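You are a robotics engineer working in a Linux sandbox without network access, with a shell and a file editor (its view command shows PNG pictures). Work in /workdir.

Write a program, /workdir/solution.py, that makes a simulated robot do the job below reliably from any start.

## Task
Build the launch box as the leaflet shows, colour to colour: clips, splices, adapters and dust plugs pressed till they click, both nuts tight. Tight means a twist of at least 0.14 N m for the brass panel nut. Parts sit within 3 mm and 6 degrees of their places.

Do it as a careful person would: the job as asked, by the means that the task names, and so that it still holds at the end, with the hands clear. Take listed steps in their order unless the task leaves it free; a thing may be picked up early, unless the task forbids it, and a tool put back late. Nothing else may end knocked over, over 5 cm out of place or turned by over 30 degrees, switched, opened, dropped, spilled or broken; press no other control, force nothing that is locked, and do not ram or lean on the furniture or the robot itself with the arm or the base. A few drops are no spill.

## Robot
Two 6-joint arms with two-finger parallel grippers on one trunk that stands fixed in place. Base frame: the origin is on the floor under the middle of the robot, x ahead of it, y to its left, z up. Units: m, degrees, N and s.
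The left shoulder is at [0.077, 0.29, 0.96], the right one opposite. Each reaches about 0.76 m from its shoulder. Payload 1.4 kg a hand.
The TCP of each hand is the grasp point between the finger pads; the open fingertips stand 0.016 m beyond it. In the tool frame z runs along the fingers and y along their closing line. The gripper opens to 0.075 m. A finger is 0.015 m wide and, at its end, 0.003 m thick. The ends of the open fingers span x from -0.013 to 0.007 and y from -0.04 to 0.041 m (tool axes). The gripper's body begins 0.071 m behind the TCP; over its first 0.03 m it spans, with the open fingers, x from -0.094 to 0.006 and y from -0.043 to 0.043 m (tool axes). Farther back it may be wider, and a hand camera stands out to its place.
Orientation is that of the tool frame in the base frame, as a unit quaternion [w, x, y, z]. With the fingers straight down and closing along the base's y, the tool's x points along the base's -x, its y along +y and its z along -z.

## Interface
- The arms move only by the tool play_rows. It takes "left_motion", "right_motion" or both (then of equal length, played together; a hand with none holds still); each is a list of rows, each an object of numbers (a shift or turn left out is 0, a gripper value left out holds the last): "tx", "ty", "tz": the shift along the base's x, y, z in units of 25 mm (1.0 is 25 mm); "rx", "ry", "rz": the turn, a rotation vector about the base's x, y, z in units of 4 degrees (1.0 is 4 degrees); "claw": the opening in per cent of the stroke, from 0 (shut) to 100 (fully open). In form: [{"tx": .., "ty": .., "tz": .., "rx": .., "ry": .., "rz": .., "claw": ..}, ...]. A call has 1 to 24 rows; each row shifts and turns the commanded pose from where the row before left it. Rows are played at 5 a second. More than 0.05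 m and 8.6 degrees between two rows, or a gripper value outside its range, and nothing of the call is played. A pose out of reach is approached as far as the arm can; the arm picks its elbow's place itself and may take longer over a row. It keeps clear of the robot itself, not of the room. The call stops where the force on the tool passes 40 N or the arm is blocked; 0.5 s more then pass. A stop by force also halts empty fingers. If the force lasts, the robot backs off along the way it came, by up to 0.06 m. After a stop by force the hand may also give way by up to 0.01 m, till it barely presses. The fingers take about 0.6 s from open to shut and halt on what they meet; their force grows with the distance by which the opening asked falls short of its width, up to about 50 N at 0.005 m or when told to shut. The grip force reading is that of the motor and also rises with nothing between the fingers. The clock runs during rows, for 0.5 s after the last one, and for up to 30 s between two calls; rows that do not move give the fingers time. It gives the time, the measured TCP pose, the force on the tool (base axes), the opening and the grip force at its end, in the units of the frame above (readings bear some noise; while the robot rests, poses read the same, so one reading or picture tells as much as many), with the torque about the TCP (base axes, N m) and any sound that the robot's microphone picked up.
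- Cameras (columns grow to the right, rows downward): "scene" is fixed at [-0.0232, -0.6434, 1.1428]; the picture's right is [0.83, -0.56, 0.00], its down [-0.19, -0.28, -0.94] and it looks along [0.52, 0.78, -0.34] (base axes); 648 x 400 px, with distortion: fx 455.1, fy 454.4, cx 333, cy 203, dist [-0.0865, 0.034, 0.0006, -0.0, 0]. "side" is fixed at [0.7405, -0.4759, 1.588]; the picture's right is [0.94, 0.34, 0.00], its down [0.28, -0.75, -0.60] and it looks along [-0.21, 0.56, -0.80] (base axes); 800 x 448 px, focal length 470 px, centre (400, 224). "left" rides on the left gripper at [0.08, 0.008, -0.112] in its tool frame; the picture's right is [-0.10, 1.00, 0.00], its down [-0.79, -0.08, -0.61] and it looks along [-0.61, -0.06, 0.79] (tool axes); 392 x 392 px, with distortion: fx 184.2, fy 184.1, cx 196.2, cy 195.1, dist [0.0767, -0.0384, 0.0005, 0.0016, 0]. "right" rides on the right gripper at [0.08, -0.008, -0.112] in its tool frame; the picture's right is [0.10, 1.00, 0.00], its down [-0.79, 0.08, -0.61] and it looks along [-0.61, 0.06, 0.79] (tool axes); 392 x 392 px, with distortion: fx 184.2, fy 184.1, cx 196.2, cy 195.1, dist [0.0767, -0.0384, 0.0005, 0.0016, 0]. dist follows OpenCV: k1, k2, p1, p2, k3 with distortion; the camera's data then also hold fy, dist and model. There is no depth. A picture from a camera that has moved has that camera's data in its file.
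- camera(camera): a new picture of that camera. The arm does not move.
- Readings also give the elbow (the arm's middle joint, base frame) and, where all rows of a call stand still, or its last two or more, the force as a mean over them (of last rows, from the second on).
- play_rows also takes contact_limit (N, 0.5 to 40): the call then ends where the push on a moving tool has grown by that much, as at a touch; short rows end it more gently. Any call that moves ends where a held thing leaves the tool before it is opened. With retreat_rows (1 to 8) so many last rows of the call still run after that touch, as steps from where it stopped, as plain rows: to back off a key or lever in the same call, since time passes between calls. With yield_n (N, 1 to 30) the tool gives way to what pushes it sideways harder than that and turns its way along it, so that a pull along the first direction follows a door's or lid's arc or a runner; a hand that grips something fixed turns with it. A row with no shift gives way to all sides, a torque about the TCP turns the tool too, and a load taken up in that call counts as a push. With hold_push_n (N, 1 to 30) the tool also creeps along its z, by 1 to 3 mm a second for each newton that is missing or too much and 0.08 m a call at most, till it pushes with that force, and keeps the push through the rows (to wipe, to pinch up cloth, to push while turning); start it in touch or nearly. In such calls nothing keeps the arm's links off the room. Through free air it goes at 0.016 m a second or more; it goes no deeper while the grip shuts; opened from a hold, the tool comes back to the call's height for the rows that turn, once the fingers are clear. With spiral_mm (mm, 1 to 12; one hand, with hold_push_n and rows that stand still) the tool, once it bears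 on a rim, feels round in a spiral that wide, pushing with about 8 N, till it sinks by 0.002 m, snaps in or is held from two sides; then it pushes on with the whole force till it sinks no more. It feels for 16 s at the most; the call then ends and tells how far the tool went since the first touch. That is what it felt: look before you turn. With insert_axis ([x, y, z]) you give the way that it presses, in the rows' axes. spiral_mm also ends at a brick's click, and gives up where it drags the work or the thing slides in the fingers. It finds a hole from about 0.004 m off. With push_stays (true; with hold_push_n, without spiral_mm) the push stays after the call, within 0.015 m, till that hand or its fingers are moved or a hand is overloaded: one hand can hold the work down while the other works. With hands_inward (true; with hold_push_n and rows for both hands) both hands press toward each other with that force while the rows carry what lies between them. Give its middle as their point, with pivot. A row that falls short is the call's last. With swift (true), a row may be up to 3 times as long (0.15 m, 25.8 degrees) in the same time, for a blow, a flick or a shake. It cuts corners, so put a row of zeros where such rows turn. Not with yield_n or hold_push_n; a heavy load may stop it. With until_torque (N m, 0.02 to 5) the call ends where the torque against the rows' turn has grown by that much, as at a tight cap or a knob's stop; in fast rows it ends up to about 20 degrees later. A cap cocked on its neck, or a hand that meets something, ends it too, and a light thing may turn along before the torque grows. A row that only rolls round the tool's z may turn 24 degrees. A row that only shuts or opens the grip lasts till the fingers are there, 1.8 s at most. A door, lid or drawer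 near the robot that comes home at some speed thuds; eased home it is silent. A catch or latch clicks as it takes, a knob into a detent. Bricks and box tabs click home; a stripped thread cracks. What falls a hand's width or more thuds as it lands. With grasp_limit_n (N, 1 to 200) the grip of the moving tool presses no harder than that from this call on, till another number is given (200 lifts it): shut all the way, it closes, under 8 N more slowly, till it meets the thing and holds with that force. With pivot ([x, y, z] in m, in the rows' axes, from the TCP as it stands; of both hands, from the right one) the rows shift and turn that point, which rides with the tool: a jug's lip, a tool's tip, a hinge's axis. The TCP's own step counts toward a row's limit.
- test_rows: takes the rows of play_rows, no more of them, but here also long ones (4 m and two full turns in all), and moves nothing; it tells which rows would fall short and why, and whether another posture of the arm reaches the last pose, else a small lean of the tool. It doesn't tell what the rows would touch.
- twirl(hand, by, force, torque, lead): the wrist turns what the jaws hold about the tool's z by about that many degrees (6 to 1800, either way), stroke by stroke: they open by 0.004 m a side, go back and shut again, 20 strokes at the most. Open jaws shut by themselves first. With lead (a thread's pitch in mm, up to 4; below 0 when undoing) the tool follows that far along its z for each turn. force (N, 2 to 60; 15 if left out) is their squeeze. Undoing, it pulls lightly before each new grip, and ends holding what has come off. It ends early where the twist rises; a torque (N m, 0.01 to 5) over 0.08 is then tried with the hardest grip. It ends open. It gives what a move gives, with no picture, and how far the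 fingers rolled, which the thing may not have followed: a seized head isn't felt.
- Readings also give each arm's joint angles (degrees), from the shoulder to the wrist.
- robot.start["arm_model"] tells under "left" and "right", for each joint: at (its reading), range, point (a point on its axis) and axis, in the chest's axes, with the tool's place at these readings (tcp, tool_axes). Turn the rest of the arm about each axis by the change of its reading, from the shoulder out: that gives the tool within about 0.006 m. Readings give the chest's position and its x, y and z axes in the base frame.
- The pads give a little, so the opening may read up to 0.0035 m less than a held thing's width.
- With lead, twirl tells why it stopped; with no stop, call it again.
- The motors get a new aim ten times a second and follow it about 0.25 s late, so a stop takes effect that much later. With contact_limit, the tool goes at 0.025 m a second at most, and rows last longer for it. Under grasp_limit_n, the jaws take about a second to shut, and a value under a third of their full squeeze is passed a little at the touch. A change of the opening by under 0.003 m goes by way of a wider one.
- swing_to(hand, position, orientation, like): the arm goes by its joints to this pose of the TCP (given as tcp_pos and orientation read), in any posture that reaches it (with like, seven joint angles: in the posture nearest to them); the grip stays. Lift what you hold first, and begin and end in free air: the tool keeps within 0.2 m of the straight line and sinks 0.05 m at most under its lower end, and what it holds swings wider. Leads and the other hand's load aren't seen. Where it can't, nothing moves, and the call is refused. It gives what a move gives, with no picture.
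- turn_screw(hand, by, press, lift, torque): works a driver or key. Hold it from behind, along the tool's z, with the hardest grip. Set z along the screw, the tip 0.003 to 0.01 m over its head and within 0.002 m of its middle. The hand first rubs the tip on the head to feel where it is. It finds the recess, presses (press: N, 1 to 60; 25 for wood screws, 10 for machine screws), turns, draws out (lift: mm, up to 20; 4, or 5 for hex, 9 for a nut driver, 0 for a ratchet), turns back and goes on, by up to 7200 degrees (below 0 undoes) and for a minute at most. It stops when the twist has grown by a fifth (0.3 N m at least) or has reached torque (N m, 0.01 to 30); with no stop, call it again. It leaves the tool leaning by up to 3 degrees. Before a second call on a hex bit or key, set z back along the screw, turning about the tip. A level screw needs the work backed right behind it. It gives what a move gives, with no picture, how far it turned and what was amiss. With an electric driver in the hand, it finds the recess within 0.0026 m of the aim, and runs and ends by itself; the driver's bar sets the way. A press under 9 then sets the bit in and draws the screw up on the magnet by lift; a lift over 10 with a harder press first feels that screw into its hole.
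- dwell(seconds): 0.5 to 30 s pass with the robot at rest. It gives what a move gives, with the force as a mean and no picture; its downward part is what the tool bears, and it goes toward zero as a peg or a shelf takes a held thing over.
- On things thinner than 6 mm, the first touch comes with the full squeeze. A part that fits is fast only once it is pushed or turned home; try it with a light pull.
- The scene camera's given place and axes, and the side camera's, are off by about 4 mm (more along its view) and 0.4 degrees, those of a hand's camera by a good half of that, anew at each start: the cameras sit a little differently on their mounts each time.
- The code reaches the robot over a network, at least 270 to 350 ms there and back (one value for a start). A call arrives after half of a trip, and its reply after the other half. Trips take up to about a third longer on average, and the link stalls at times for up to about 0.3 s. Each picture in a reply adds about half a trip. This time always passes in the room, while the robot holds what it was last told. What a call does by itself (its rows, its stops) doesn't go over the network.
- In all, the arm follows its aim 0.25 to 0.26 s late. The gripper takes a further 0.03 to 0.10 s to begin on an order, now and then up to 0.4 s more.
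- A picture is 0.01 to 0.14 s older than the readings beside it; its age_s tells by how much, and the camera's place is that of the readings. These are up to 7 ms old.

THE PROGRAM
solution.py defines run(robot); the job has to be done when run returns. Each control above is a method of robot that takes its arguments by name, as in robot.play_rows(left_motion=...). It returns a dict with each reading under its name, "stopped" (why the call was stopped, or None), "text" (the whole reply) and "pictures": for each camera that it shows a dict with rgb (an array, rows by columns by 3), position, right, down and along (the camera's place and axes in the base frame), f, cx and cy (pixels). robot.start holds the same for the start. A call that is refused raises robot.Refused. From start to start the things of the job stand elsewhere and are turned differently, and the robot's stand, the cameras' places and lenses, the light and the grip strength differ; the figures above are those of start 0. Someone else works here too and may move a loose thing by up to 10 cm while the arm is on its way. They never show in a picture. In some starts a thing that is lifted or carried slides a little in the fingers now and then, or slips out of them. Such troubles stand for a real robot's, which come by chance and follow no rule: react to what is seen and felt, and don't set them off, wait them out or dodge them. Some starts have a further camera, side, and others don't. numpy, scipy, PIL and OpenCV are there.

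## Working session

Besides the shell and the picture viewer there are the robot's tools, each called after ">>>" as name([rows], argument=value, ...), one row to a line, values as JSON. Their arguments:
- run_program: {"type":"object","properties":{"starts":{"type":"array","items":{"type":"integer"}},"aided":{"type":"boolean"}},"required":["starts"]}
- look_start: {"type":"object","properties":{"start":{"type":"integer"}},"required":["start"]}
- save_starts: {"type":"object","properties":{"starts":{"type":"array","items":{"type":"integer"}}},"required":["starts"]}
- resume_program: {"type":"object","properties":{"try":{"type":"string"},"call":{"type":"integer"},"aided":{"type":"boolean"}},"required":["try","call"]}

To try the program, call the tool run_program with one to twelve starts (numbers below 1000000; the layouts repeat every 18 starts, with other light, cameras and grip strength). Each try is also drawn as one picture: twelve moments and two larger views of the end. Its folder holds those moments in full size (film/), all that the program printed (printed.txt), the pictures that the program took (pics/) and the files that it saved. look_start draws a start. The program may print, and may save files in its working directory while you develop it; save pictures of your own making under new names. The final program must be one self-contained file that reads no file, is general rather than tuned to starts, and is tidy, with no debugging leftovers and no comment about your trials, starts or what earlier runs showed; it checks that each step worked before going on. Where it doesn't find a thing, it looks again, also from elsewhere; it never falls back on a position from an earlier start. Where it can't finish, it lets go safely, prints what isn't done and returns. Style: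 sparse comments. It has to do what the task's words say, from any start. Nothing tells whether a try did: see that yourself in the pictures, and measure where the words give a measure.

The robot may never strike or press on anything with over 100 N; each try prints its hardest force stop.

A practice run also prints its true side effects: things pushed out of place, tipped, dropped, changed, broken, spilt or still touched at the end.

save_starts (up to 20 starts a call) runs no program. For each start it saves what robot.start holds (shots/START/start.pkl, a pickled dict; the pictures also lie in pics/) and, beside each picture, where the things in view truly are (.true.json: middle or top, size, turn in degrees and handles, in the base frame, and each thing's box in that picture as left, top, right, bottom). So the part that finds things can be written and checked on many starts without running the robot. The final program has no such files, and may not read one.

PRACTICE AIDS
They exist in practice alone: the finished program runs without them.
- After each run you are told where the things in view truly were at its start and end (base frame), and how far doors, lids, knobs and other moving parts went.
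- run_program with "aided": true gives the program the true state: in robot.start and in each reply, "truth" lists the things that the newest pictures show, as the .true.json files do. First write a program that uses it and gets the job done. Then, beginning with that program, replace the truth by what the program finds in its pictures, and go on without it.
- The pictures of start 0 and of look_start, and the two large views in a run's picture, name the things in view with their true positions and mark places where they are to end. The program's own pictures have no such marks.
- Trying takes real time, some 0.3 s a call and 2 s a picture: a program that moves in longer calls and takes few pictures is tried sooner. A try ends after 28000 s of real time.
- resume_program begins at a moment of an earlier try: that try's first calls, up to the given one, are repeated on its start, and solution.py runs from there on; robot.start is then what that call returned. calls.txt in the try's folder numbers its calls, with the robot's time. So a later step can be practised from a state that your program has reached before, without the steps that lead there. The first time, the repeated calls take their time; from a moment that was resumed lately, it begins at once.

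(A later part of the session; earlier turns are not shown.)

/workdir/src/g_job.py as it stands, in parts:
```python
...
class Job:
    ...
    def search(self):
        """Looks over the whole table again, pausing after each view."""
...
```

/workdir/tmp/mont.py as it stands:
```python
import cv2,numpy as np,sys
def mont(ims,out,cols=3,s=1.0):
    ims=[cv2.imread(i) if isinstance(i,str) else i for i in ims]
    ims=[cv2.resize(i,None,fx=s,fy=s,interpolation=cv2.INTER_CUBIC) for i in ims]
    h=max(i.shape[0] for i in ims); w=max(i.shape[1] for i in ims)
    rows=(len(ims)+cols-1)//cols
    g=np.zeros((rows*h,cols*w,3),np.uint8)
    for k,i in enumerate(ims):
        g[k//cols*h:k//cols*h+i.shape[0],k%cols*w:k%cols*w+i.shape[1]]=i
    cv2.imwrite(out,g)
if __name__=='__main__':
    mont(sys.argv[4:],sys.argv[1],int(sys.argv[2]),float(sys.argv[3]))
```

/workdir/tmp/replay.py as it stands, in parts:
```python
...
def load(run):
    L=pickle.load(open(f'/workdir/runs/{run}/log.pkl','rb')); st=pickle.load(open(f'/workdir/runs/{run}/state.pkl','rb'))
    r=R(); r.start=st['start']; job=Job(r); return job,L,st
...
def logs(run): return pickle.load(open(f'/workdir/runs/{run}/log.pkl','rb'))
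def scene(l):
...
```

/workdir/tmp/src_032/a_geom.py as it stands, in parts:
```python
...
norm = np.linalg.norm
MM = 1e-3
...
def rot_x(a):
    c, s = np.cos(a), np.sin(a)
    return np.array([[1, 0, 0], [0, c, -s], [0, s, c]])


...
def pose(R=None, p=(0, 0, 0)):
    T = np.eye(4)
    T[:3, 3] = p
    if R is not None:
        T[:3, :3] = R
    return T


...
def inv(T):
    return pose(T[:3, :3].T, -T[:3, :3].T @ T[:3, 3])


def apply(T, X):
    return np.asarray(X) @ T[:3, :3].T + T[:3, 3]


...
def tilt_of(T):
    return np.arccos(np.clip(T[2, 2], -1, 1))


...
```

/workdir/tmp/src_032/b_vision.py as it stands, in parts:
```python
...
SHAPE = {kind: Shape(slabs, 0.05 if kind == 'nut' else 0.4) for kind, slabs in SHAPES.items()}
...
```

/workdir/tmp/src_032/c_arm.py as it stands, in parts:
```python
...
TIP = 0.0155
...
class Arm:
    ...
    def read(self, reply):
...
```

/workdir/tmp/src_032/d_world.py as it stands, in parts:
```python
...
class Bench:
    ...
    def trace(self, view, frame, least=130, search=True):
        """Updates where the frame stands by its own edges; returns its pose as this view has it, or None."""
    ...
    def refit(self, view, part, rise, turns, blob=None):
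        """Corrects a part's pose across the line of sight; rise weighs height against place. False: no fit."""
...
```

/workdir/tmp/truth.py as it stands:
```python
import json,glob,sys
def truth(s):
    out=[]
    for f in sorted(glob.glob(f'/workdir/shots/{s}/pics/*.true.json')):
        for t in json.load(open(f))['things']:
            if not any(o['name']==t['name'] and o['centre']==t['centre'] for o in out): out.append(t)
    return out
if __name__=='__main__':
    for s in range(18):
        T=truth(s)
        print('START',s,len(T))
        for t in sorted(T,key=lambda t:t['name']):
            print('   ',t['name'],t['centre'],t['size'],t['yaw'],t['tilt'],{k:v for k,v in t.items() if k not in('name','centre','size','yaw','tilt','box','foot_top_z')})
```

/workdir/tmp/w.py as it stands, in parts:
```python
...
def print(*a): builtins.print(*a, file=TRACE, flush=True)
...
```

```bash
cd /workdir/tmp; export OMP_NUM_THREADS=1 OPENBLAS_NUM_THREADS=1; cat t39.py; cat > t66.py <<'P'
from replay import *
run,a,b=sys.argv[1],int(sys.argv[2]),int(sys.argv[3]); L=logs(run)
for i,l in enumerate(L):
    if a<=l['n']<=b:
        tr=[(t['name'].split()[-1],np.array(t['centre'])*1e3,t['yaw'],t['tilt']) for t in l['truth'] or [] if any(k in t['name'] for k in sys.argv[4].split(','))]
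        print(i,'#%d'%l['n'],l['tag'].split()[-1],'tip',(apply(l['tool'],[0,0,TIP])*1e3).round(1),[(k,round(float(s),2)) for k,M,s in l.get('spot',[])],' '.join('%s(%.0f,%.0f,%.0f y%.0f t%.0f)'%(n,*c,y,t) for n,c,y,t in tr))
P
python3 t66.py 032_start2 350 390 case,splice; sed -n 350,378p ../runs/032_start2/calls.txt | cut -c1-150;  python3 t66.py 032_start9 579 665 case,splice
```

```text
from replay import *
from mont import mont
ims=[]
for a in sys.argv[3:]:
    run,ii=a.split(':'); L=logs(run)
    for i in ii.split(','):
        l=L[int(i)]; b,v,arm=scene(l); k=int(sys.argv[2]); im=overlay(b,v,k); im=im[:300*k] if k<3 else im[110*k:230*k,136*k:256*k]; im=im.copy(); cv2.putText(im,f"{run[3:]}:{i} {l['tag']}",(3,14),0,.5,(255,255,255),1); ims.append(im)
mont(ims,'/workdir/tmp/a.png',int(sys.argv[1]))
108 #353 fit tip [433.6 431.6 808.8] [('case', 0.94)] case(403,479,769 y75 t0) splice(430,432,814 y74 t1) splice(535,-51,743 y-159 t0)
109 #356 seat_frame tip [434.5 436.9 766. ] [('case', 0.95)] case(403,479,769 y75 t0) splice(431,438,770 y75 t1) splice(535,-51,743 y-159 t0)
110 #361 seat_frame tip [432.7 435.2 763.7] [('case', 0.94)] case(403,479,769 y75 t0) splice(429,436,769 y75 t1) splice(535,-51,743 y-159 t0)
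111 #363 seat_frame tip [433.4 434.9 763.9] [('case', 0.94)] case(403,479,769 y75 t0) splice(430,436,769 y76 t1) splice(535,-51,743 y-159 t0)
112 #367 fit tip [431.4 434.3 754.3] [('case', 0.93)] case(403,479,769 y75 t0) splice(428,435,760 y76 t1) splice(535,-51,743 y-159 t0)
113 #373 seat_frame tip [437.5 436.1 764.6] [('case', 0.35)] case(406,482,776 y76 t5) splice(433,438,769 y76 t3) splice(535,-51,743 y-159 t0)
114 #378 set_down tip [348.8  45.2 778. ] [] case(369,93,785 y20 t9) splice(348,45,783 y21 t7) splice(535,-51,743 y-159 t0)
115 #388 look_at tip [378.  544.4 880. ] [('case', 0.1)] case(369,86,769 y21 t0) splice(348,40,760 y21 t0) splice(535,-51,743 y-159 t0)
116 #390 look_at tip [402.7 498.9 904.7] [('case', 0.05)] case(369,86,769 y21 t0) splice(348,40,760 y21 t0) splice(535,-51,743 y-159 t0)
350 513.1 s play_rows
351 518.7 s play_rows
352 520.7 s play_rows
353 521.0 s camera
354 522.5 s play_rows
355 524.4 s play_rows
356 524.7 s camera
357 525.9 s swing_to
358 526.9 s swing_to
359 528.0 s swing_to
360 529.0 s swing_to
361 529.3 s camera
362 530.5 s swing_to
363 530.9 s camera
364 532.1 s swing_to
365 532.4 s camera
366 533.9 s dwell
367 534.2 s camera
368 537.3 s play_rows
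369 540.1 s play_rows
370 541.1 s swing_to
371 542.2 s swing_to
372 543.2 s swing_to
373 543.5 s camera
374 545.0 s play_rows
375 546.6 s play_rows
376 552.7 s play_rows
377 554.3 s play_rows
378 554.6 s camera
160 #582 fit tip [396.5 424.6 810.2] [('case', 0.94)] case(428,461,769 y-90 t0) splice(392,497,760 y91 t0) splice(395,423,817 y90 t1)
161 #585 seat_frame tip [396.  427.8 767. ] [('case', 0.93)] case(428,461,769 y-90 t0) splice(392,497,760 y91 t0) splice(395,426,775 y90 t0)
162 #587 seat_frame tip [396.  426.8 765.9] [('case', 0.94)] case(428,461,769 y-90 t0) splice(392,497,760 y91 t0) splice(395,425,773 y90 t0)
163 #589 fit tip [392.5 424.2 755.2] [('case', 0.97)] case(428,461,769 y-90 t0) splice(392,497,760 y91 t0) splice(392,421,763 y90 t2)
164 #595 seat_frame tip [396.3 428.3 767.1] [('case', 0.94)] case(428,461,769 y-90 t0) splice(392,497,760 y91 t0) splice(396,426,775 y90 t5)
165 #600 seat_frame tip [396.8 426.7 767.2] [('case', 0.96)] case(428,461,769 y-90 t0) splice(392,497,760 y91 t0) splice(396,424,775 y91 t5)
166 #603 seat_frame tip [396.8 427.4 767.4] [('case', 0.94)] case(428,461,769 y-90 t0) splice(392,497,760 y91 t0) splice(396,425,775 y91 t5)
167 #606 fit tip [392.7 423.5 755. ] [('case', 0.97)] case(428,461,769 y-90 t0) splice(392,497,760 y91 t0) splice(392,421,763 y90 t6)
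168 #614 seat_frame tip [393.8 426.6 764.2] [('case', 0.94)] case(428,461,769 y-90 t0) splice(392,497,760 y91 t0) splice(393,425,772 y91 t6)
169 #619 seat_frame tip [394.3 426.6 761.8] [('case', 0.96)] case(428,461,769 y-90 t0) splice(392,497,760 y91 t0) splice(393,424,770 y90 t6)
170 #621 fit tip [392.8 424.9 753.5] [('case', 0.96)] case(428,461,769 y-90 t0) splice(392,497,760 y91 t0) splice(392,423,762 y90 t6)
171 #626 seat_frame tip [399.3 425.7 764.5] [('case', 0.94)] case(428,461,769 y-89 t0) splice(392,497,760 y91 t0) splice(398,425,772 y90 t6)
172 #631 seat_frame tip [396.1 426.3 766.1] [('case', 0.95)] case(428,461,769 y-89 t0) splice(392,497,760 y91 t0) splice(395,424,774 y90 t6)
173 #633 seat_frame tip [397.1 427.3 766. ] [('case', 0.94)] case(428,461,769 y-89 t0) splice(392,497,760 y91 t0) splice(396,425,774 y91 t6)
174 #639 fit tip [393.8 426.8 755.4] [('case', 0.94)] case(428,461,769 y-89 t0) splice(392,497,760 y91 t0) splice(393,424,763 y91 t6)
175 #645 seat_frame tip [396.7 427.8 763.7] [('case', 1.0)] case(431,463,777 y-90 t4) splice(394,498,768 y91 t4) splice(395,426,771 y90 t2)
176 #650 seat_frame tip [392.5 426.2 766.9] [('case', 0.58)] case(429,461,779 y-90 t6) splice(392,497,772 y91 t6) splice(392,425,774 y91 t5)
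177 #654 set_down tip [436.7 213.1 782.7] [] case(468,241,769 y-120 t0) splice(455,290,760 y61 t0) splice(435,211,791 y57 t6)
178 #664 look_at tip [405.1 526.8 870.7] [('case', 0.07)] case(401,573,888 y-65 t13) splice(352,589,884 y116 t13) splice(404,523,872 y110 t13)
```

```bash
cd /workdir/tmp; cat > t67.py <<'P'
import re,glob,sys
for f in sorted(glob.glob(f'/workdir/runs/{sys.argv[1]}_*/trace.txt')):
    s=f.split('start')[1].split('/')[0]; out=[]; cur=None
    for l in open(f):
        m=re.match(r'\s*(\d+) #(\d+)\s+(\w+) (.*)',l)
        if m and cur: out.append(cur); cur=None
        if m and m[3]=='fit': cur=dict(n=m[2],name=m[4].strip(),t=0,ev=[])
        elif cur:
            if 'touch' in l: cur['t']+=1
            elif 'heard' in l: cur['ev'].append(l.split()[2][:2]+':'+re.search(r'heard: (\w+)',l)[1])
            elif 'slid' in l: cur['ev'].append('SLID')
            elif 'Trying' in l or 'Giving' in l: cur['ev'].append('FAIL')
    if cur: out.append(cur)
    print(s,' | '.join('%s#%s %d %s'%(''.join(w[0] for w in c['name'].split()[:1])+'-'+next(k for k in 'clip spool splice panel nut adapter plug'.split() if k in c['name'])[:4],c['n'],c['t'],','.join(c['ev']).replace('pl:snap','S')) for c in out))
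P
python3 t67.py 032
```

```text
10 y-spoo#149 1  | o-spoo#186 1  | c-clip#226 1 S | c-clip#286 0 FAIL | c-clip#315 1 S | s-spli#377 1 S | s-spli#452 3 S | p-pane#523 1  | n-nut#556 1  | n-nut#674 1  | b-adap#843 1 S | g-adap#901 1 S | b-adap#952 1 S | t-adap#1022 0 SLID,FAIL | t-adap#1052 1 S | b-plug#1112 1 S | g-plug#1178 1 S | b-plug#1232 0 SLID,FAIL | b-plug#1264 0 SLID,FAIL | b-plug#1294 0 SLID,FAIL | b-plug#1331 0 SLID,FAIL | b-plug#1369 0 SLID,FAIL | b-plug#1402 0 SLID,FAIL | b-plug#1436 0 SLID,FAIL
11 y-spoo#201 1  | o-spoo#236 1  | c-clip#326 1 S | c-clip#386 1 S | s-spli#420 1 sw:snap | s-spli#459 1 S | p-pane#495 1  | n-nut#523 1  | n-nut#712 1  | b-adap#868 1 S | g-adap#933 1 S | b-adap#996 1 S | t-adap#1057 3 S | b-plug#1146 1 S | g-plug#1220 3 S | b-plug#1321 14 SLID,FAIL | b-plug#1578 2 S | t-plug#1647 1 S
13 y-spoo#144 1  | o-spoo#184 1  | c-clip#221 1 S | c-clip#256 0 FAIL | c-clip#281 1 S | s-spli#345 1 S | s-spli#411 1 S | p-pane#447 1  | n-nut#503 1  | n-nut#643 1  | b-adap#800 2 S | g-adap#869 1 S | b-adap#942 1 S | t-adap#1003 2 S | b-plug#1090 1 S | g-plug#1152 1 S | b-plug#1204 14 SLID,FAIL | b-plug#1429 2 S | t-plug#1519 1 S
15 y-spoo#167 1  | o-spoo#198 1  | c-clip#234 1 S | c-clip#293 0 FAIL | c-clip#322 1 S | s-spli#350 2 S | s-spli#405 1 S | p-pane#433 2  | n-nut#499 1  | n-nut#652 1  | b-adap#802 1 S | g-adap#860 14 SLID,FAIL | g-adap#1094 6 SLID,S | b-adap#1258 1 S | t-adap#1311 1 S | b-plug#1374 1 S | g-plug#1399 1 SLID,S | b-plug#1460 0 SLID,FAIL | b-plug#1493 1 S | t-plug#1563 1 S
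17 y-spoo#190 1  | o-spoo#223 1  | c-clip#257 1 S | c-clip#298 1 S | s-spli#360 4 S,sw:pop,S | s-spli#467 2 S | p-pane#521 5  | n-nut#623 1  | n-nut#784 1  | b-adap#935 2 S | g-adap#1004 1 S | b-adap#1074 2 S | t-adap#1169 7 S | b-plug#1301 1 S | g-plug#1363 1 S | b-plug#1434 1 S | t-plug#1497 1 S
2 y-spoo#156 2  | o-spoo#202 1  | c-clip#235 2 S | c-clip#287 1 S | s-spli#350 1 FAIL
3 y-spoo#141 1  | o-spoo#182 1  | c-clip#212 1 S | c-clip#302 1 S | s-spli#371 1 sw:snap | s-spli#427 1 S | p-pane#478 1  | n-nut#510 1  | n-nut#670 1  | b-adap#817 7 SLID,S | g-adap#993 1 S | b-adap#1067 1 S | t-adap#1126 1 S | b-plug#1202 1 SLID,S | g-plug#1231 1 SLID,S | b-plug#1304 1 S | t-plug#1366 1 S
5 y-spoo#191 1  | o-spoo#227 1  | c-clip#272 1 S | c-clip#312 2 S | s-spli#387 1 S
6 y-spoo#195 3  | o-spoo#257 1  | c-clip#293 1 S | c-clip#362 1 S | s-spli#415 1 sw:snap,S | s-spli#478 1 S | p-pane#524 1  | n-nut#592 1  | n-nut#754 1  | b-adap#921 2 S | g-adap#979 3 S | b-adap#1198 14 FAIL | b-adap#1478 14 FAIL | b-adap#1745 14 FAIL
7 y-spoo#147 1  | o-spoo#184 1  | c-clip#247 1 S | c-clip#344 1 S | s-spli#378 1 sw:snap | s-spli#442 14 SLID,FAIL | s-spli#691 1 sw:snap | p-pane#728 2  | n-nut#764 1  | n-nut#925 1  | b-adap#1049 1 S | g-adap#1137 14 SLID,FAIL | g-adap#1409 14 SLID,FAIL | g-adap#1673 1 S | b-adap#1738 1 S | t-adap#1798 1 S | b-plug#1858 1 S | g-plug#1916 1 sw:snap | b-plug#1976 1 S | t-plug#2014 1 S
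8 y-spoo#164 1  | o-spoo#202 1  | c-clip#246 1 S | c-clip#286 1 S | s-spli#341 0 FAIL | s-spli#374 2 S | s-spli#453 2 S | p-pane#514 1  | n-nut#549 1  | n-nut#713 1  | b-adap#871 1 S | g-adap#939 1 S | b-adap#1042 14 SLID,FAIL | b-adap#1267 14 SLID,FAIL | b-adap#1511 4 SLID,S | t-adap#1614 1 S | b-plug#1641 0 SLID,FAIL | b-plug#1702 1 S | g-plug#1742 1 S | b-plug#1776 0 SLID,FAIL | b-plug#1834 0 SLID,FAIL | b-plug#1866 0 SLID,FAIL | b-plug#1901 0 SLID,FAIL
9 y-spoo#321 1  | o-spoo#354 1  | c-clip#411 1 S | c-clip#480 1 S | s-spli#535 1 S | s-spli#579 4 S,sw:pop,sw:snap,FAIL
```

```bash
cd /workdir/tmp; export OMP_NUM_THREADS=1 OPENBLAS_NUM_THREADS=1; cat > t68.py <<'P'
# dataset of (take view, fit view) pairs with truth
from replay import *
import re,os
D=[]
for f in sorted(glob.glob('/workdir/runs/03[12]_*/trace.txt')):
    run=f.split('/')[3]; L=logs(run); slid={int(m[2]):m[1] for m in re.finditer(r'slid (.*) pic (\d+)',open(f).read())}
    last=None
    for i,l in enumerate(L):
        tag=l['tag'].split()[-1]
        if tag=='take': last=i
        if tag=='fit' and last is not None:
            held=[t for t in l['things'] if t[3]=='held']
            if held and held[0][0] in SHAPE:
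                def tr(l):
                    tip=apply(l['tool'],[0,0,TIP]); c=[t for t in l['truth'] or [] if held[0][0] in t['name'] and norm(np.array(t['centre'])-tip)<.016]
                    return c and (apply(inv(l['tool']),c[0]['centre'])*1e3,c[0]['tilt'],np.degrees(tilt_of(l['tool']@pose(rot_x(np.pi)))))
                a,b=tr(L[last]),tr(l); D.append((run,last,i,L[last],l,a,b,slid.get(i)))
                if i in slid or a and b and (norm(a[0]-b[0])>2.2 or abs(a[1]-b[1])>3): print(run,last,i,held[0][:2],slid.get(i),'TRUE',(b[0]-a[0]).round(1) if a and b else None,a and a[1],b and b[1])
            last=None
pickle.dump(D,open('/tmp/inhand.pkl','wb')); print(len(D))
P
python3 t68.py
```

```text
031_start0 64 65 ('spool', 3) None TRUE [-1.8 -7.6  0.2] 0 1
031_start0 78 79 ('spool', 2) None TRUE [ 4.3 -3.2  0.2] 0 1
031_start0 100 101 ('clip', 1) None TRUE [-4.2 -2.7  0. ] 0 1
031_start0 108 109 ('splice', 7) None TRUE [-6.6  1.7 -0.6] 1 2
031_start0 122 123 ('splice', 7) None TRUE [-5.8 -5.5  1. ] 1 1
031_start0 139 140 ('nut', 3) None TRUE [-5.  -4.3  0.6] 0 0
031_start1 58 59 ('spool', 3) None TRUE [4.3 6.6 0.6] 0 2
031_start1 66 67 ('spool', 2) None TRUE [ 0.2 -2.3 -0. ] 0 1
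031_start1 74 75 ('clip', 1) None TRUE [-3.6 -6.4  1.1] 0 1
031_start1 89 90 ('clip', 1) None TRUE [-7.8  8.3 -0.2] 0 1
031_start1 97 98 ('splice', 7) None TRUE [-1.5 -4.6 -1.2] 0 1
031_start1 111 112 ('splice', 7) None TRUE [ 0.9 12.3 -0.3] 2 2
031_start1 128 129 ('nut', 3) None TRUE [-4.7 12.5 -0.2] 1 2
031_start1 139 140 ('nut', 3) None TRUE [-4.9 13.1 -0.1] 0 1
031_start10 52 53 ('spool', 3) None TRUE [-0.8 -6.8 -0.5] 0 1
031_start10 60 61 ('spool', 2) None TRUE [ 8.6 12.1  0.5] 0 1
031_start10 68 69 ('clip', 1) None TRUE [ 7.1 -3.9  0.4] 0 0
031_start10 82 83 ('clip', 1) None TRUE [ 5.4  5.9 -0.5] 1 1
031_start10 97 98 ('splice', 7) None TRUE [ 3.7 -0.7 -0.1] 1 1
031_start10 143 144 ('splice', 7) None TRUE [ 3.2 11.4 -0.4] 178 178
031_start10 212 213 ('nut', 3) None TRUE [11.3 -6.3  0.2] 2 3
031_start10 256 257 ('nut', 3) None TRUE [  7.8 -11.7   0.3] 0 1
031_start11 70 71 ('spool', 3) None TRUE [12.3 -6.9 -0.1] 1 0
031_start11 78 79 ('spool', 2) None TRUE [-17.5   6.    0.2] 0 1
031_start11 92 93 ('clip', 1) None TRUE [4.4 9.  0.6] 2 3
031_start11 106 107 ('clip', 1) None TRUE [18.6 -2.5  0.7] 1 1
031_start11 120 121 ('splice', 7) None TRUE [-8.5 17.1  0.5] 1 1
031_start12 50 51 ('spool', 3) None TRUE [ 15.1 -14.4   0.5] 0 0
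031_start12 59 60 ('spool', 2) None TRUE [ -7.  -12.   -0.3] 0 1
031_start12 73 74 ('clip', 1) None TRUE [10.  -5.2  0.4] 0 1
031_start12 87 88 ('clip', 1) None TRUE [0.1 9.9 1. ] 0 1
031_start12 103 104 ('splice', 7) None TRUE [ 12.1 -15.6   0.4] 0 1
031_start12 117 118 ('splice', 7) None TRUE [ 0.9 16.3 -0.6] 1 2
031_start12 140 141 ('nut', 3) None TRUE [16.3 -1.8  0.3] 0 0
031_start12 165 166 ('nut', 3) None TRUE [15.3 -5.7 -0.3] 0 1
031_start13 56 57 ('spool', 3) None TRUE [-0.6  5.5 -0.2] 0 1
031_start13 72 73 ('clip', 1) None TRUE [ 1.6 10.6 -0.5] 0 1
031_start13 80 81 ('clip', 1) None TRUE [  1.  -16.2   0.5] 1 2
031_start13 94 95 ('splice', 7) None TRUE [-6.5  1.5 -0.5] 3 3
031_start13 108 109 ('splice', 7) None TRUE [ 8.4 -1.5  0.2] 1 2
031_start13 137 138 ('nut', 3) None TRUE [ -0.9 -11.9  -0.4] 0 0
031_start13 223 224 ('nut', 3) None TRUE [  8.6 -16.1  -0. ] 0 1
031_start13 264 265 ('adapter', 6) None TRUE [ 5.3 12.3 -0.7] 0 1
031_start13 278 279 ('adapter', 4) None TRUE [ 3.6  7.8 -0.1] 1 1
031_start13 292 293 ('adapter', 3) None TRUE [  2.6 -22.1   1.5] 1 0
031_start13 320 321 ('plug', 6) None TRUE [1.  2.9 0.1] 0 1
031_start14 60 61 ('spool', 3) None TRUE [-2.7  8.2  0. ] 0 0
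031_start14 74 75 ('spool', 2) None TRUE [ 1.2  3.5 -0.3] 0 1
031_start14 82 83 ('clip', 1) None TRUE [-0.4  7.5 -0.2] 0 0
031_start14 90 91 ('clip', 1) None TRUE [-3.2 -1.3  0.6] 1 2
031_start14 104 105 ('splice', 7) None TRUE [-3.6  2.5 -0.1] 5 4
031_start14 124 125 ('splice', 7) None TRUE [-4.8 -2.5  1. ] 1 2
031_start16 66 67 ('spool', 3) None TRUE [ 1.2 -2.1  0.8] 0 1
031_start16 74 75 ('spool', 2) None TRUE [-3.7  2.8 -1.7] 0 1
031_start16 82 83 ('clip', 1) None TRUE [ 2.2 -5.6  1.3] 0 1
031_start16 90 91 ('clip', 1) None TRUE [-4.6  0.1 -0.3] 0 1
031_start16 98 99 ('splice', 7) None TRUE [-1.  -7.9  0.2] 2 1
031_start16 112 113 ('splice', 7) None TRUE [ 3.5 -1.5 -0.4] 0 1
031_start16 130 131 ('nut', 3) None TRUE [-3.3 -4.5  1.1] 0 1
031_start4 61 62 ('spool', 3) None TRUE [3.  0.4 0.5] 0 1
031_start4 69 70 ('spool', 2) None TRUE [-1.1 -6.7  0.7] 0 0
031_start4 77 78 ('clip', 1) None TRUE [-6.3 -4.7 -0.2] 0 1
031_start4 89 90 ('clip', 1) None TRUE [ 7.5 -4.   1.7] 0 0
031_start4 103 104 ('splice', 7) None TRUE [-7.7  0.   0.4] 3 3
031_start4 111 112 ('splice', 7) None TRUE [-0.3 -2.1  0.7] 0 2
031_start4 128 129 ('nut', 3) None TRUE [-4.  -2.8  0.2] 1 1
031_start4 159 160 ('nut', 3) None TRUE [-2.9 -2.5 -0.3] 0 0
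031_start4 168 169 ('nut', 3) None TRUE [-1.4 -2.8  0.4] 0 1
031_start4 177 178 ('nut', 3) None TRUE [-0.9 -3.1 -0. ] 0 1
031_start4 190 191 ('nut', 3) None TRUE [-2.4 -1.9  0.4] 0 0
031_start4 199 200 ('nut', 3) None TRUE [-2.3 -3.6 -0.4] 0 1
031_start6 67 68 ('spool', 3) None TRUE [-6.8  3.1  0.4] 1 1
031_start6 75 76 ('spool', 2) None TRUE [-6.2  5.3 -0.2] 0 0
031_start6 83 84 ('clip', 1) None TRUE [ 1.5  3.  -0.5] 0 1
031_start6 97 98 ('clip', 1) None TRUE [5.4 0.1 0.3] 1 1
031_start6 113 114 ('splice', 7) None TRUE [ 1.5  1.6 -0.4] 1 0
031_start6 157 158 ('splice', 7) None TRUE [ 3.9 -0.6  0.2] 0 4
031_start6 173 174 ('splice', 7) None TRUE [ 3.6 -0.9  1.3] 0 1
031_start7 58 59 ('spool', 3) None TRUE [-4.1  6.5 -0.7] 0 0
031_start7 66 67 ('spool', 2) True [ 0.86  0.    4.8   0.    0.   -0.  ] TRUE [0.2 1.9 5.5] 0 1
031_start7 105 106 ('clip', 1) None TRUE [ 4.8  8.9 -0.3] 0 1
031_start7 119 120 ('splice', 7) None TRUE [-1.6 -9.4 -0.7] 0 1
031_start7 135 136 ('splice', 7) None TRUE [ 5.8 -0.1 -1. ] 0 1
031_start7 152 153 ('nut', 3) None TRUE [ 2.8 -4.1 -1.6] 0 0
031_start7 191 192 ('nut', 3) None TRUE [-1.9 -1.4 -0.6] 0 1
031_start9 75 76 ('spool', 2) None TRUE [-1.1 -3.3 -0.4] 0 0
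031_start9 103 104 ('clip', 1) None TRUE [-5.9 -3.  -1.1] 0 1
031_start9 111 112 ('splice', 7) None TRUE [1.2 3.6 0.4] 1 0
031_start9 125 126 ('splice', 7) None TRUE [-2.6  0.8 -0.8] 0 1
032_start10 55 56 ('spool', 3) None TRUE [-0.4 -7.9 -0.5] 0 1
032_start10 74 75 ('clip', 1) None TRUE [ 7.8 -4.4  0.3] 0 1
032_start10 97 98 ('clip', 1) None TRUE [ 5.9  6.1 -0.2] 2 1
032_start10 113 114 ('splice', 7) None TRUE [6.7 0.5 1.3] 1 2
032_start10 134 135 ('splice', 7) None TRUE [-10.6  12.2   0.4] 1 2
032_start10 158 159 ('nut', 3) None TRUE [11.4 -4.4 -0. ] 0 0
032_start10 176 177 ('nut', 3) None TRUE [  9.1 -10.5  -0.2] 0 0
032_start10 203 204 ('adapter', 6) None TRUE [10.1 -5.2 -0.4] 0 1
032_start10 217 218 ('adapter', 4) None TRUE [-3.9  0.9  0.3] 1 1
032_start10 231 232 ('adapter', 3) None TRUE [-6.6 14.8  0.1] 0 2
032_start10 247 248 ('adapter', 5) False [ -0.26  -0.28  -1.58   0.   -14.26  -0.  ] TRUE None [] []
032_start10 270 271 ('plug', 6) None TRUE [  4.1 -15.2   0.9] 0 1
032_start10 286 287 ('plug', 4) None TRUE [ 8.8 -4.1  0.7] 0 1
032_start10 300 301 ('plug', 3) False None TRUE [-5.1  0.1  1.6] 1 1
032_start10 309 310 ('plug', 3) False None TRUE [5.1 5.1 0.4] 0 1
032_start10 318 319 ('plug', 3) False None TRUE [5.3 5.2 0. ] 0 1
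032_start10 327 328 ('plug', 3) False None TRUE [6.4 6.6 0.3] 0 1
032_start10 336 337 ('plug', 3) False None TRUE [-3.9 16.2  0.3] 2 1
032_start10 345 346 ('plug', 3) False None TRUE [5.  4.8 0.1] 1 0
032_start10 354 355 ('plug', 3) False None TRUE [3.5 2.8 0.4] 1 1
032_start11 67 68 ('spool', 3) None TRUE [12.1 -6.9 -0.4] 0 1
032_start11 77 78 ('spool', 2) None TRUE [-16.7   3.1   0.3] 1 1
032_start11 96 97 ('clip', 1) None TRUE [-2.7  3.6 -0.7] 0 0
032_start11 110 111 ('clip', 1) None TRUE [18.8 -2.4  0.4] 0 1
032_start11 120 121 ('splice', 7) None TRUE [-9.1 16.5 -0.7] 1 1
032_start11 130 131 ('splice', 7) None TRUE [15.  -2.6  0.9] 1 1
032_start11 147 148 ('nut', 3) None TRUE [13.4 -2.5  0.1] 0 1
032_start11 182 183 ('nut', 3) None TRUE [15.1  3.   1.8] 0 1
032_start11 208 209 ('adapter', 6) None TRUE [-6.4 12.4  0.6] 1 1
032_start11 222 223 ('adapter', 4) None TRUE [2.2 9.1 0.2] 0 2
032_start11 238 239 ('adapter', 3) None TRUE [ 3.1 -0.3  1.5] 1 0
032_start11 290 291 ('plug', 4) None TRUE [-10.3  11.1   2.4] 1 2
032_start11 313 314 ('plug', 3) True [ 0.29  0.01  1.87 -0.    1.72 -0.  ] TRUE [ 8.  -0.4  0.7] 2 2
032_start11 368 369 ('plug', 3) None TRUE [1.6 2.9 0.7] 1 0
032_start13 56 57 ('spool', 3) None TRUE [-0.2  9.2 -0.2] 0 1
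032_start13 76 77 ('clip', 1) None TRUE [ 4.8 10.5  0.7] 0 1
032_start13 91 92 ('clip', 1) None TRUE [ 13.3 -18.9   1.1] 0 1
032_start13 106 107 ('splice', 7) None TRUE [ 2.  18.  -0.1] 2 2
032_start13 122 123 ('splice', 7) None TRUE [11.2 -1.8  1.3] 1 1
032_start13 146 147 ('nut', 3) None TRUE [19.4 -4.3  1.3] 2 2
032_start13 166 167 ('nut', 3) None TRUE [ 1.8 -6.7  0.8] 0 0
032_start13 192 193 ('adapter', 6) None TRUE [3.4 5.1 2.5] 1 1
032_start13 226 227 ('adapter', 3) None TRUE [11.4 -0.7  0.3] 0 2
032_start13 259 260 ('plug', 6) None TRUE [ 4.7  9.6 -0. ] 1 0
032_start13 275 276 ('plug', 4) None TRUE [ 5.2 13.4  1.2] 0 1
032_start13 289 290 ('plug', 3) True [  0.09  -0.07   0.45  -0.   -12.84  -0.  ] TRUE [16.3 -7.7  1.3] 2 1
032_start13 340 341 ('plug', 3) None TRUE [  8.8 -22.2   0.4] 1 1
032_start15 64 65 ('spool', 3) None TRUE [0.5 2.4 0.1] 0 1
032_start15 74 75 ('spool', 2) None TRUE [1.1 5.3 0.1] 0 1
032_start15 83 84 ('clip', 1) None TRUE [-0.3 -3.6 -0.5] 0 0
032_start15 115 116 ('splice', 7) None TRUE [0.1 7.7 1.9] 0 1
032_start15 179 180 ('nut', 3) None TRUE [-2.7 -4.2  0. ] 0 0
032_start15 204 205 ('adapter', 6) None TRUE [ 2.3 -4.3  0.2] 1 1
032_start15 220 221 ('adapter', 4) True [ -0.35   0.3   -1.89  -0.   -12.48  -0.  ] TRUE [ 3.5  2.5 -0.2] 1 2
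032_start15 273 274 ('adapter', 4) True [-0.26 -0.02 -1.44  0.   -7.61  0.  ] TRUE [-3.6  1.7 -0.8] 3 2
032_start15 307 308 ('adapter', 3) None TRUE [2.3 2.  0. ] 1 2
032_start15 337 338 ('plug', 6) None TRUE [4.5 0.2 1.1] 1 1
032_start15 345 346 ('plug', 4) True [-0.31 -0.03 -1.76 -0.    7.55 -0.  ] TRUE [-0.2 -0.4 -0.1] 1 1
032_start15 361 362 ('plug', 3) False None TRUE [3.  4.9 1. ] 1 2
032_start15 370 371 ('plug', 3) None TRUE [3.  1.7 0.5] 1 0
032_start17 62 63 ('spool', 3) None TRUE [-0.7  5.3 -0.6] 0 1
032_start17 70 71 ('spool', 2) None TRUE [ 4.8  9.  -1.7] 0 1
032_start17 79 80 ('clip', 1) None TRUE [-9.7  6.9 -0.5] 0 1
032_start17 89 90 ('clip', 1) None TRUE [ 5.2  1.1 -2.2] 0 1
032_start17 103 104 ('splice', 7) None TRUE [-7.5  6.6 -0.4] 0 1
032_start17 162 163 ('nut', 3) None TRUE [-7.4  7.3 -2.3] 0 0
032_start17 187 188 ('nut', 3) None TRUE [-6.1  8.1 -0.7] 1 1
032_start17 213 214 ('adapter', 6) None TRUE [-5.2  8.5 -2.3] 1 1
032_start17 230 231 ('adapter', 4) None TRUE [-5.1  9.5 -1.8] 1 1
032_start17 246 247 ('adapter', 3) None TRUE [-0.2 -4.6 -1.5] 1 1
032_start17 298 299 ('plug', 6) None TRUE [-5.4  0.8 -1. ] 0 0
032_start17 312 313 ('plug', 4) None TRUE [-3.4  9.3  0.2] 1 0
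032_start17 328 329 ('plug', 3) None TRUE [ 0.6 -4.4 -0.9] 0 0
032_start2 57 58 ('spool', 3) None TRUE [-3.  -3.4 -0.4] 0 1
032_start2 79 80 ('clip', 1) None TRUE [-0.1 -3.   1.2] 0 0
032_start2 92 93 ('clip', 1) None TRUE [0.  6.2 1.2] 1 1
032_start2 107 108 ('splice', 7) None TRUE [0.6 5.2 1.1] 0 1
032_start3 63 64 ('spool', 2) None TRUE [-2.5  3.9  0.1] 0 1
032_start3 71 72 ('clip', 1) None TRUE [1.4 4.3 0.8] 0 1
032_start3 93 94 ('clip', 1) None TRUE [6.1 0.5 0.5] 1 2
032_start3 109 110 ('splice', 7) None TRUE [2.7 0.3 0.7] 2 3
032_start3 124 125 ('splice', 7) None TRUE [ 6.8 -3.9  2.2] 0 1
032_start3 143 144 ('nut', 3) None TRUE [ 8.2 -1.5  0.7] 0 1
032_start3 169 170 ('nut', 3) None TRUE [13.7 -1.9  0.9] 0 1
032_start3 195 196 ('adapter', 6) True [-0.25 -0.02 -1.39 -0.   -6.31  0.  ] TRUE [-4.6  0.8  1. ] 1 2
032_start3 234 235 ('adapter', 4) None TRUE [ 8.1 -7.3 -0.1] 2 2
032_start3 248 249 ('adapter', 3) None TRUE [ 7.5 -3.   0.5] 0 1
032_start3 278 279 ('plug', 6) True [-0.08 -0.32 -0.54 -0.   -8.86 -0.  ] TRUE [0.6 2.3 1.3] 2 1
032_start3 286 287 ('plug', 4) True [ 0.22  0.12  1.18  0.    8.18 -0.  ] TRUE [ 9.6 -8.9  1. ] 1 1
032_start3 302 303 ('plug', 3) None TRUE [ 8.2 -9.6  1.1] 0 1
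032_start5 67 68 ('spool', 3) None TRUE [ 8.1 -1.1  1. ] 0 1
032_start5 77 78 ('spool', 2) None TRUE [-2.3 -5.2  0.1] 0 1
032_start5 87 88 ('clip', 1) None TRUE [15.   6.6 -0.8] 0 0
032_start5 97 98 ('clip', 1) None TRUE [ 1.2 -2.1  0.1] 1 2
032_start5 115 116 ('splice', 7) None TRUE [0.5 5.8 0.6] 1 1
032_start6 67 68 ('spool', 3) None TRUE [-8.2  2.5 -1. ] 0 0
032_start6 84 85 ('spool', 2) None TRUE [-7.5  5.6 -0.1] 0 0
032_start6 92 93 ('clip', 1) None TRUE [1.6 4.5 0.1] 0 1
032_start6 108 109 ('clip', 1) None TRUE [ 4.7 -0.9 -0.7] 0 0
032_start6 137 138 ('splice', 7) None TRUE [ 1.9 -1.   0.6] 0 2
032_start6 162 163 ('nut', 3) None TRUE [ 5.1 -1.1  0.4] 2 1
032_start6 188 189 ('nut', 3) None TRUE [ 6.9 -0.   0.4] 1 1
032_start6 213 214 ('adapter', 6) None TRUE [ 0.6  8.4 -0. ] 1 1
032_start6 226 227 ('adapter', 4) None TRUE [ 4.2 -2.1  1.5] 2 2
032_start6 278 279 ('adapter', 3) None TRUE [-0.  -7.8  0.6] 178 179
032_start6 338 339 ('adapter', 3) None TRUE [ 2.8 -2.3 -0.3] 179 178
032_start6 396 397 ('adapter', 3) None TRUE [ 2.4 -2.1  1.8] 179 179
032_start7 57 58 ('spool', 3) None TRUE [-4.9  3.   1.4] 0 0
032_start7 83 84 ('clip', 1) None TRUE [ 1.7 -6.5 -0.2] 0 0
032_start7 106 107 ('clip', 1) None TRUE [-0.3  9.3  1.3] 0 1
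032_start7 115 116 ('splice', 7) None TRUE [ 2.  -0.4  0.9] 0 1
032_start7 130 131 ('splice', 7) True [-0.26 -0.17 -1.59  0.   -7.52  0.  ] TRUE [4.  0.5 0.7] 1 1
032_start7 185 186 ('splice', 7) None TRUE [0.8 8.7 0.4] 2 3
032_start7 205 206 ('nut', 3) None TRUE [ 2.8 -2.9 -1.2] 1 1
032_start7 231 232 ('nut', 3) None TRUE [ 1.8 -4.1 -1.1] 0 0
032_start7 249 250 ('adapter', 6) None TRUE [-1.9 -7.  -1.1] 1 0
032_start7 283 284 ('adapter', 4) True [-0.17 -0.02 -0.92 -0.   -8.89  0.  ] TRUE [-1.5  1.1 -0.4] 0 1
032_start7 339 340 ('adapter', 4) True [-0.17  0.3  -0.82 -0.   -8.18 -0.  ] TRUE [2.  8.6 1. ] 1 1
032_start7 397 398 ('adapter', 4) None TRUE [ 0.4  8.1 -0.3] 0 1
032_start7 441 442 ('plug', 6) None TRUE [ 2.4 -6.3 -0.5] 0 1
032_start7 456 457 ('plug', 4) None TRUE [ 2.1  1.2 -0.4] 0 0
032_start7 470 471 ('plug', 3) None TRUE [4.2 4.6 1.1] 1 1
032_start8 60 61 ('spool', 3) None TRUE [-10.9   5.7   0.7] 0 1
032_start8 70 71 ('spool', 2) None TRUE [1.  4.  0.9] 0 0
032_start8 80 81 ('clip', 1) None TRUE [ 5.  -3.1 -0.7] 0 1
032_start8 90 91 ('clip', 1) None TRUE [-5.6 -1.1  0.1] 0 0
032_start8 112 113 ('splice', 7) None TRUE [0.1 2.6 1.5] 1 1
032_start8 131 132 ('splice', 7) None TRUE [-5.7 -0.   0.3] 0 1
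032_start8 154 155 ('nut', 3) None TRUE [ 8.2 -1.5  1.2] 0 0
032_start8 179 180 ('nut', 3) None TRUE [  4.5 -12.4   0.6] 0 0
032_start8 203 204 ('adapter', 6) None TRUE [11.  -7.2  1. ] 0 1
032_start8 218 219 ('adapter', 4) None TRUE [0.5 2.5 1. ] 1 0
032_start8 240 241 ('adapter', 3) True [ -0.11   0.47  -0.41   0.   -10.94   0.  ] TRUE [-2.4 16.   0.2] 1 1
032_start8 296 297 ('adapter', 3) True [ -0.13   0.45  -0.58   0.   -12.21   0.  ] TRUE [7.6 4.7 0.8] 0 1
032_start8 351 352 ('adapter', 3) True [ -0.16   0.29  -0.75   0.   -11.14   0.  ] TRUE [6.3 5.8 1.1] 1 1
032_start8 383 384 ('plug', 6) False [ 0.36 -0.09  1.81  0.   23.74 -0.  ] TRUE [  3.5 -13.7   0.7] 2 2
032_start8 398 399 ('plug', 6) None TRUE [-5.1 -1.7  1.6] 1 2
032_start8 407 408 ('plug', 4) None TRUE [ 5.8 -3.8  0.3] 2 1
032_start8 416 417 ('plug', 3) False None TRUE [-4.3 13.   0.2] 4 3
032_start8 431 432 ('plug', 3) False None TRUE [ 4.1 14.3  1.1] 1 1
032_start8 440 441 ('plug', 3) False None TRUE [7.2 4.  1.4] 0 1
032_start8 449 450 ('plug', 3) False None TRUE [-6.  16.3  0.6] 1 0
032_start9 96 97 ('spool', 3) None TRUE [-2.   1.8 -0.1] 0 0
032_start9 104 105 ('spool', 2) None TRUE [-1.5 -6.8 -0.6] 0 1
032_start9 134 135 ('clip', 1) None TRUE [-5.4 -3.7  1.2] 1 1
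032_start9 159 160 ('splice', 7) None TRUE [5.6 1.7 0.5] 1 1
272
```

```bash
cd /workdir/tmp; export OMP_NUM_THREADS=1 OPENBLAS_NUM_THREADS=1; cat > t69.py <<'P'
from replay import *
D=pickle.load(open('/tmp/inhand.pkl','rb')); res={}
for run,i0,i1,l0,l1,a,b_,s in D:
    b1,v1,arm1=scene(l1); p1=arm1.load; local=p1.local.copy()
    b0,v0,arm0=scene(l0); tip=apply(v0.tool,[0,0,TIP]); p0=min((p for p in b0.loose if p.kind==p1.kind),key=lambda p:norm(p.centre-tip)); p0.on,p0.local=arm0,local.copy()
    out=[]
    for b,v,p in ((b0,v0,p0),(b1,v1,p1)):
        ok=b.refit(v,p,3,[]); out.append((p.local-local)[:3,3]/MM if ok else None)
    d=None if out[0] is None or out[1] is None else out[1]-out[0]
    res.setdefault(p1.kind,[]).append(np.nan if d is None else d[2])
    if d is not None and abs(d[2])>1.6: print(run,i1,p1.kind,p1.hue,d.round(1),out[0].round(1))
for k,v in res.items(): v=np.array(v); print(k,len(v),'none',np.isnan(v).sum(),'mean %.2f sd %.2f'%(np.nanmean(v),np.nanstd(v)))
P
python3 t69.py
```

```text
031_start6 158 splice 7 [-0.4  0.2 -1.8] [-0. -0. -0.]
031_start7 67 spool 2 [0.9 0.  4.8] [0.1 0.  0.3]
032_start10 218 adapter 4 [-0.3 -0.6 -1.8] [0.  0.  0.1]
032_start11 209 adapter 6 [-0.3  0.4 -1.8] [ 0.  -0.   0.1]
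032_start11 314 plug 3 [ 0.3 -0.   1.6] [-0.  -0.  -0.1]
032_start15 346 plug 4 [-0.3 -0.  -1.8] [ 0. -0.  0.]
spool 48 none 0 mean 0.27 sd 0.69
clip 48 none 0 mean -0.17 sd 0.32
splice 47 none 1 mean 0.03 sd 0.41
nut 38 none 0 mean 0.34 sd 0.21
adapter 47 none 0 mean -0.21 sd 0.78
plug 44 none 13 mean -0.29 sd 0.72
```

```bash
cd /workdir/tmp; export OMP_NUM_THREADS=1 OPENBLAS_NUM_THREADS=1; ls ../runs/032_start5 | grep -E "^tr_|^st_4"; sed -n '/do splice 1/,/do splice 2/p' ../runs/032_start8/trace.txt | cut -c1-200 | head -14; sed -n '/do beige adapter/,$p' ../runs/032_start6/trace.txt | grep -v -E "weak|touch|bring_case|locate" | cut -c1-140 | head -48; python3 t66.py 032_start6 1020 1200 "beige panel" | cut -c1-150 | head -40
```

```text
st_412.pkl
st_420.pkl
st_431.pkl
st_442.pkl
st_453.pkl
st_464.pkl
st_475.pkl
st_486.pkl
  450 #307 do splice 1
  450 #307  inspect splice/7(338,135,-0.5 y0 t0)
            -> True splice/7(338,134,0.0 y34 t0)
  455 #311  take left splice/7(338,134,0.0 y34 t0) G(c4.8 p0 o22)
  ! 319 swing_to stopped (left hand): the force on the tool passed its limit at 40 N (the readings are from after the stop); the commanded pose is now the measured one []
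Trying again: the left arm stopped: stopped (left hand): the force on the tool passed its limit at 40 N (the readings are from after the stop); the commanded pose is now the measured one.
  470 #322 do splice 1
  470 #322  bring_case 
  470 #322   locate case/None(469,216,0.0 y-101 t0)
  473 #324  inspect splice/7(338,135,-0.0 y33 t0)
            -> True splice/7(338,135,0.0 y34 t0)
  478 #328  take left splice/7(338,135,0.0 y34 t0) G(c9.9 p0 o22)
            -> width 5.5 grip [-3.8  -0.07  2.11 -0.   -0.02 -0.  ]
  495 #341  fit splice 1
 1644 #1034 do beige adapter
 1644 #1034  inspect adapter/3(460,26,-8.1 y0 t0)
            -> True adapter/3(460,24,6.0 y-163 t90)
 1650 #1038  shift adapter/3(460,24,6.0 y-163 t90)
 1650 #1038   take right adapter/3(460,24,6.0 y-163 t90) G(c2.8 p38 o29)
Trying again: the adapter is not where it was.
 1669 #1045 do beige adapter
 1680 #1049  inspect adapter/3(460,24,6.0 y-163 t90)
            -> True adapter/3(462,26,6.0 y-163 t90)
 1687 #1053  shift adapter/3(462,26,6.0 y-163 t90)
 1687 #1053   take right adapter/3(462,26,6.0 y-163 t90) G(c3.3 p20 o32)
Trying again: the fingers have missed the adapter.
 1718 #1070 do beige adapter
 1729 #1074  inspect adapter/3(460,27,2.7 y-163 t90)
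            -> True adapter/3(459,24,6.0 y-162 t90)
 1737 #1078  shift adapter/3(459,24,6.0 y-162 t90)
 1737 #1078   take right adapter/3(459,24,6.0 y-162 t90) G(c4.9 p20 o32)
Trying again: the fingers have missed the adapter.
 1771 #1100 do beige adapter
 1783 #1104  inspect adapter/3(458,25,6.0 y-162 t90)
            -> True adapter/3(461,24,6.0 y-159 t90)
 1790 #1108  shift adapter/3(461,24,6.0 y-159 t90)
 1790 #1108   take right adapter/3(461,24,6.0 y-159 t90) G(c4.8 p36 o32)
Trying again: the fingers have missed the adapter.
 1825 #1129 do beige adapter
 1836 #1133  inspect adapter/3(467,20,5.1 y-156 t90)
            -> True adapter/3(455,25,6.0 y7 t90)
 1843 #1137  shift adapter/3(455,25,6.0 y7 t90)
 1843 #1137   take left adapter/3(455,25,6.0 y7 t90) G(c3.9 p38 o32)
Trying again: the fingers do not get down beside the adapter.
 1863 #1150 do beige adapter
 1868 #1152  inspect adapter/3(455,26,6.0 y7 t90)
            -> True adapter/3(457,26,6.0 y-173 t90)
 1875 #1156  shift adapter/3(457,26,6.0 y-173 t90)
 1875 #1156   take right adapter/3(457,26,6.0 y-173 t90) G(c3.9 p53 o29)
             -> width 12.4 grip [ 0.   -1.66  1.19  0.22  0.    0.  ]
 1900 #1169   set_down right 
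 1915 #1178  inspect adapter/3(396,162,0.0 y-103 t0)
            -> True adapter/3(404,161,0.0 y79 t0)
 1934 #1186  take left adapter/3(404,161,0.0 y79 t0) G(c2.7 p0 o27)
            -> width 10.2 grip [-1.51 -0.1   1.57 -0.    0.24 -0.  ]
 1951 #1198  fit beige adapter
Trying again: the adapter does not go in.
 2225 #1451 set_down left 
 2241 #1462 do beige adapter
 2245 #1464  inspect adapter/3(436,214,0.0 y-138 t0)
            -> True adapter/3(436,214,0.0 y42 t0)
 2251 #1468  take left adapter/3(436,214,0.0 y42 t0) G(c2.6 p0 o27)
237 #1021 seat_frame tip [469.2 394.9 815.3] [('panel', 0.97)] adapter(464,24,746 y17 t89)
238 #1024 seat_frame tip [469.2 394.9 816.4] [('panel', 0.97)] adapter(464,24,746 y17 t89)
239 #1030 fit tip [465.9 393.6 804.1] [('panel', 0.98)] adapter(464,24,746 y17 t89)
240 #1036 look_at tip [507.   77.7 803.8] [] adapter(464,24,746 y17 t89)
241 #1038 look_at tip [484.3  51.5 818.3] [] adapter(464,24,746 y17 t89)
242 #1042 sight tip [465.4  17.6 781.8] [] adapter(464,24,746 y17 t89)
243 #1049 look_at tip [482.7 423.2 922.6] [('panel', 0.87)] adapter(464,24,746 y17 t89)
244 #1051 look_at tip [412.3 -30.7 809.5] [] adapter(464,24,746 y17 t89)
245 #1053 look_at tip [431.9  -3.3 826.6] [] adapter(464,24,746 y17 t89)
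246 #1058 sight tip [467.6  18.3 782. ] [] adapter(464,24,746 y17 t89)
247 #1061 sight tip [462.5  23.5 757.8] [] adapter(464,24,746 y17 t89)
248 #1067 ti tip [457.7  23.3 743. ] [] adapter(462,23,746 y18 t90)
249 #1074 look_at tip [485.6 420.1 921.2] [('panel', 0.91)] adapter(463,23,746 y18 t89)
250 #1076 look_at tip [410.5 -29.2 801.5] [] adapter(463,23,746 y18 t89)
251 #1078 look_at tip [431.4  -0.8 823.6] [] adapter(463,23,746 y18 t89)
252 #1082 sight tip [466.6  17.4 782.2] [] adapter(463,23,746 y18 t89)
253 #1088 sight tip [463.4  21.5 754.5] [] adapter(463,23,746 y18 t89)
254 #1097 ti tip [459.2  21.6 745.6] [] adapter(465,24,746 y20 t90)
255 #1104 look_at tip [480.9 422.7 921.3] [('panel', 0.86)] adapter(465,24,746 y21 t89)
256 #1106 look_at tip [404.1 -29.  807.8] [] adapter(465,24,746 y21 t89)
257 #1108 look_at tip [430.4   1.2 826.9] [] adapter(465,24,746 y21 t89)
258 #1113 sight tip [464.2  17.5 782.7] [] adapter(465,24,746 y21 t89)
259 #1120 sight tip [467.4  17.2 752.1] [] adapter(465,24,746 y21 t89)
260 #1126 ti tip [465.4  15.2 747.3] [] adapter(459,24,746 y7 t89)
261 #1133 look_at tip [481.  421.9 922.3] [('panel', 0.85)] adapter(459,24,746 y7 t89)
262 #1135 look_at tip [413.  -37.1 809. ] [] adapter(459,24,746 y7 t89)
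263 #1137 look_at tip [437.9  -6.9 825.3] [] adapter(459,24,746 y7 t89)
264 #1139 sight tip [456.5  25.5 785. ] [] adapter(459,24,746 y7 t89)
265 #1142 sight tip [456.2  28.6 758.8] [] adapter(459,24,746 y7 t89)
266 #1147 ti tip [456.6  28.6 754.5] [] adapter(459,24,746 y7 t89)
267 #1152 look_at tip [414.2 481.8 901.2] [('panel', 0.99)] adapter(459,24,746 y7 t89)
268 #1154 look_at tip [502.9  83.5 808.1] [] adapter(459,24,746 y7 t89)
269 #1156 look_at tip [482.2  52.9 826. ] [] adapter(459,24,746 y7 t89)
270 #1160 sight tip [460.7  22.7 782.4] [] adapter(459,24,746 y7 t89)
271 #1163 sight tip [457.5  22.6 754. ] [] adapter(459,24,746 y7 t89)
272 #1168 take tip [457.   23.  750.8] [] adapter(462,24,746 y6 t89)
273 #1171 set_down tip [398.5 161.7 802.8] [] adapter(409,159,800 y77 t178)
274 #1184 look_at tip [465.1 184.5 810.4] [] adapter(408,159,753 y78 t180)
275 #1186 look_at tip [434.4 170.4 831.2] [] adapter(408,159,753 y78 t180)
276 #1188 sight tip [404.7 166.9 787.1] [] adapter(408,159,753 y78 t180)
```

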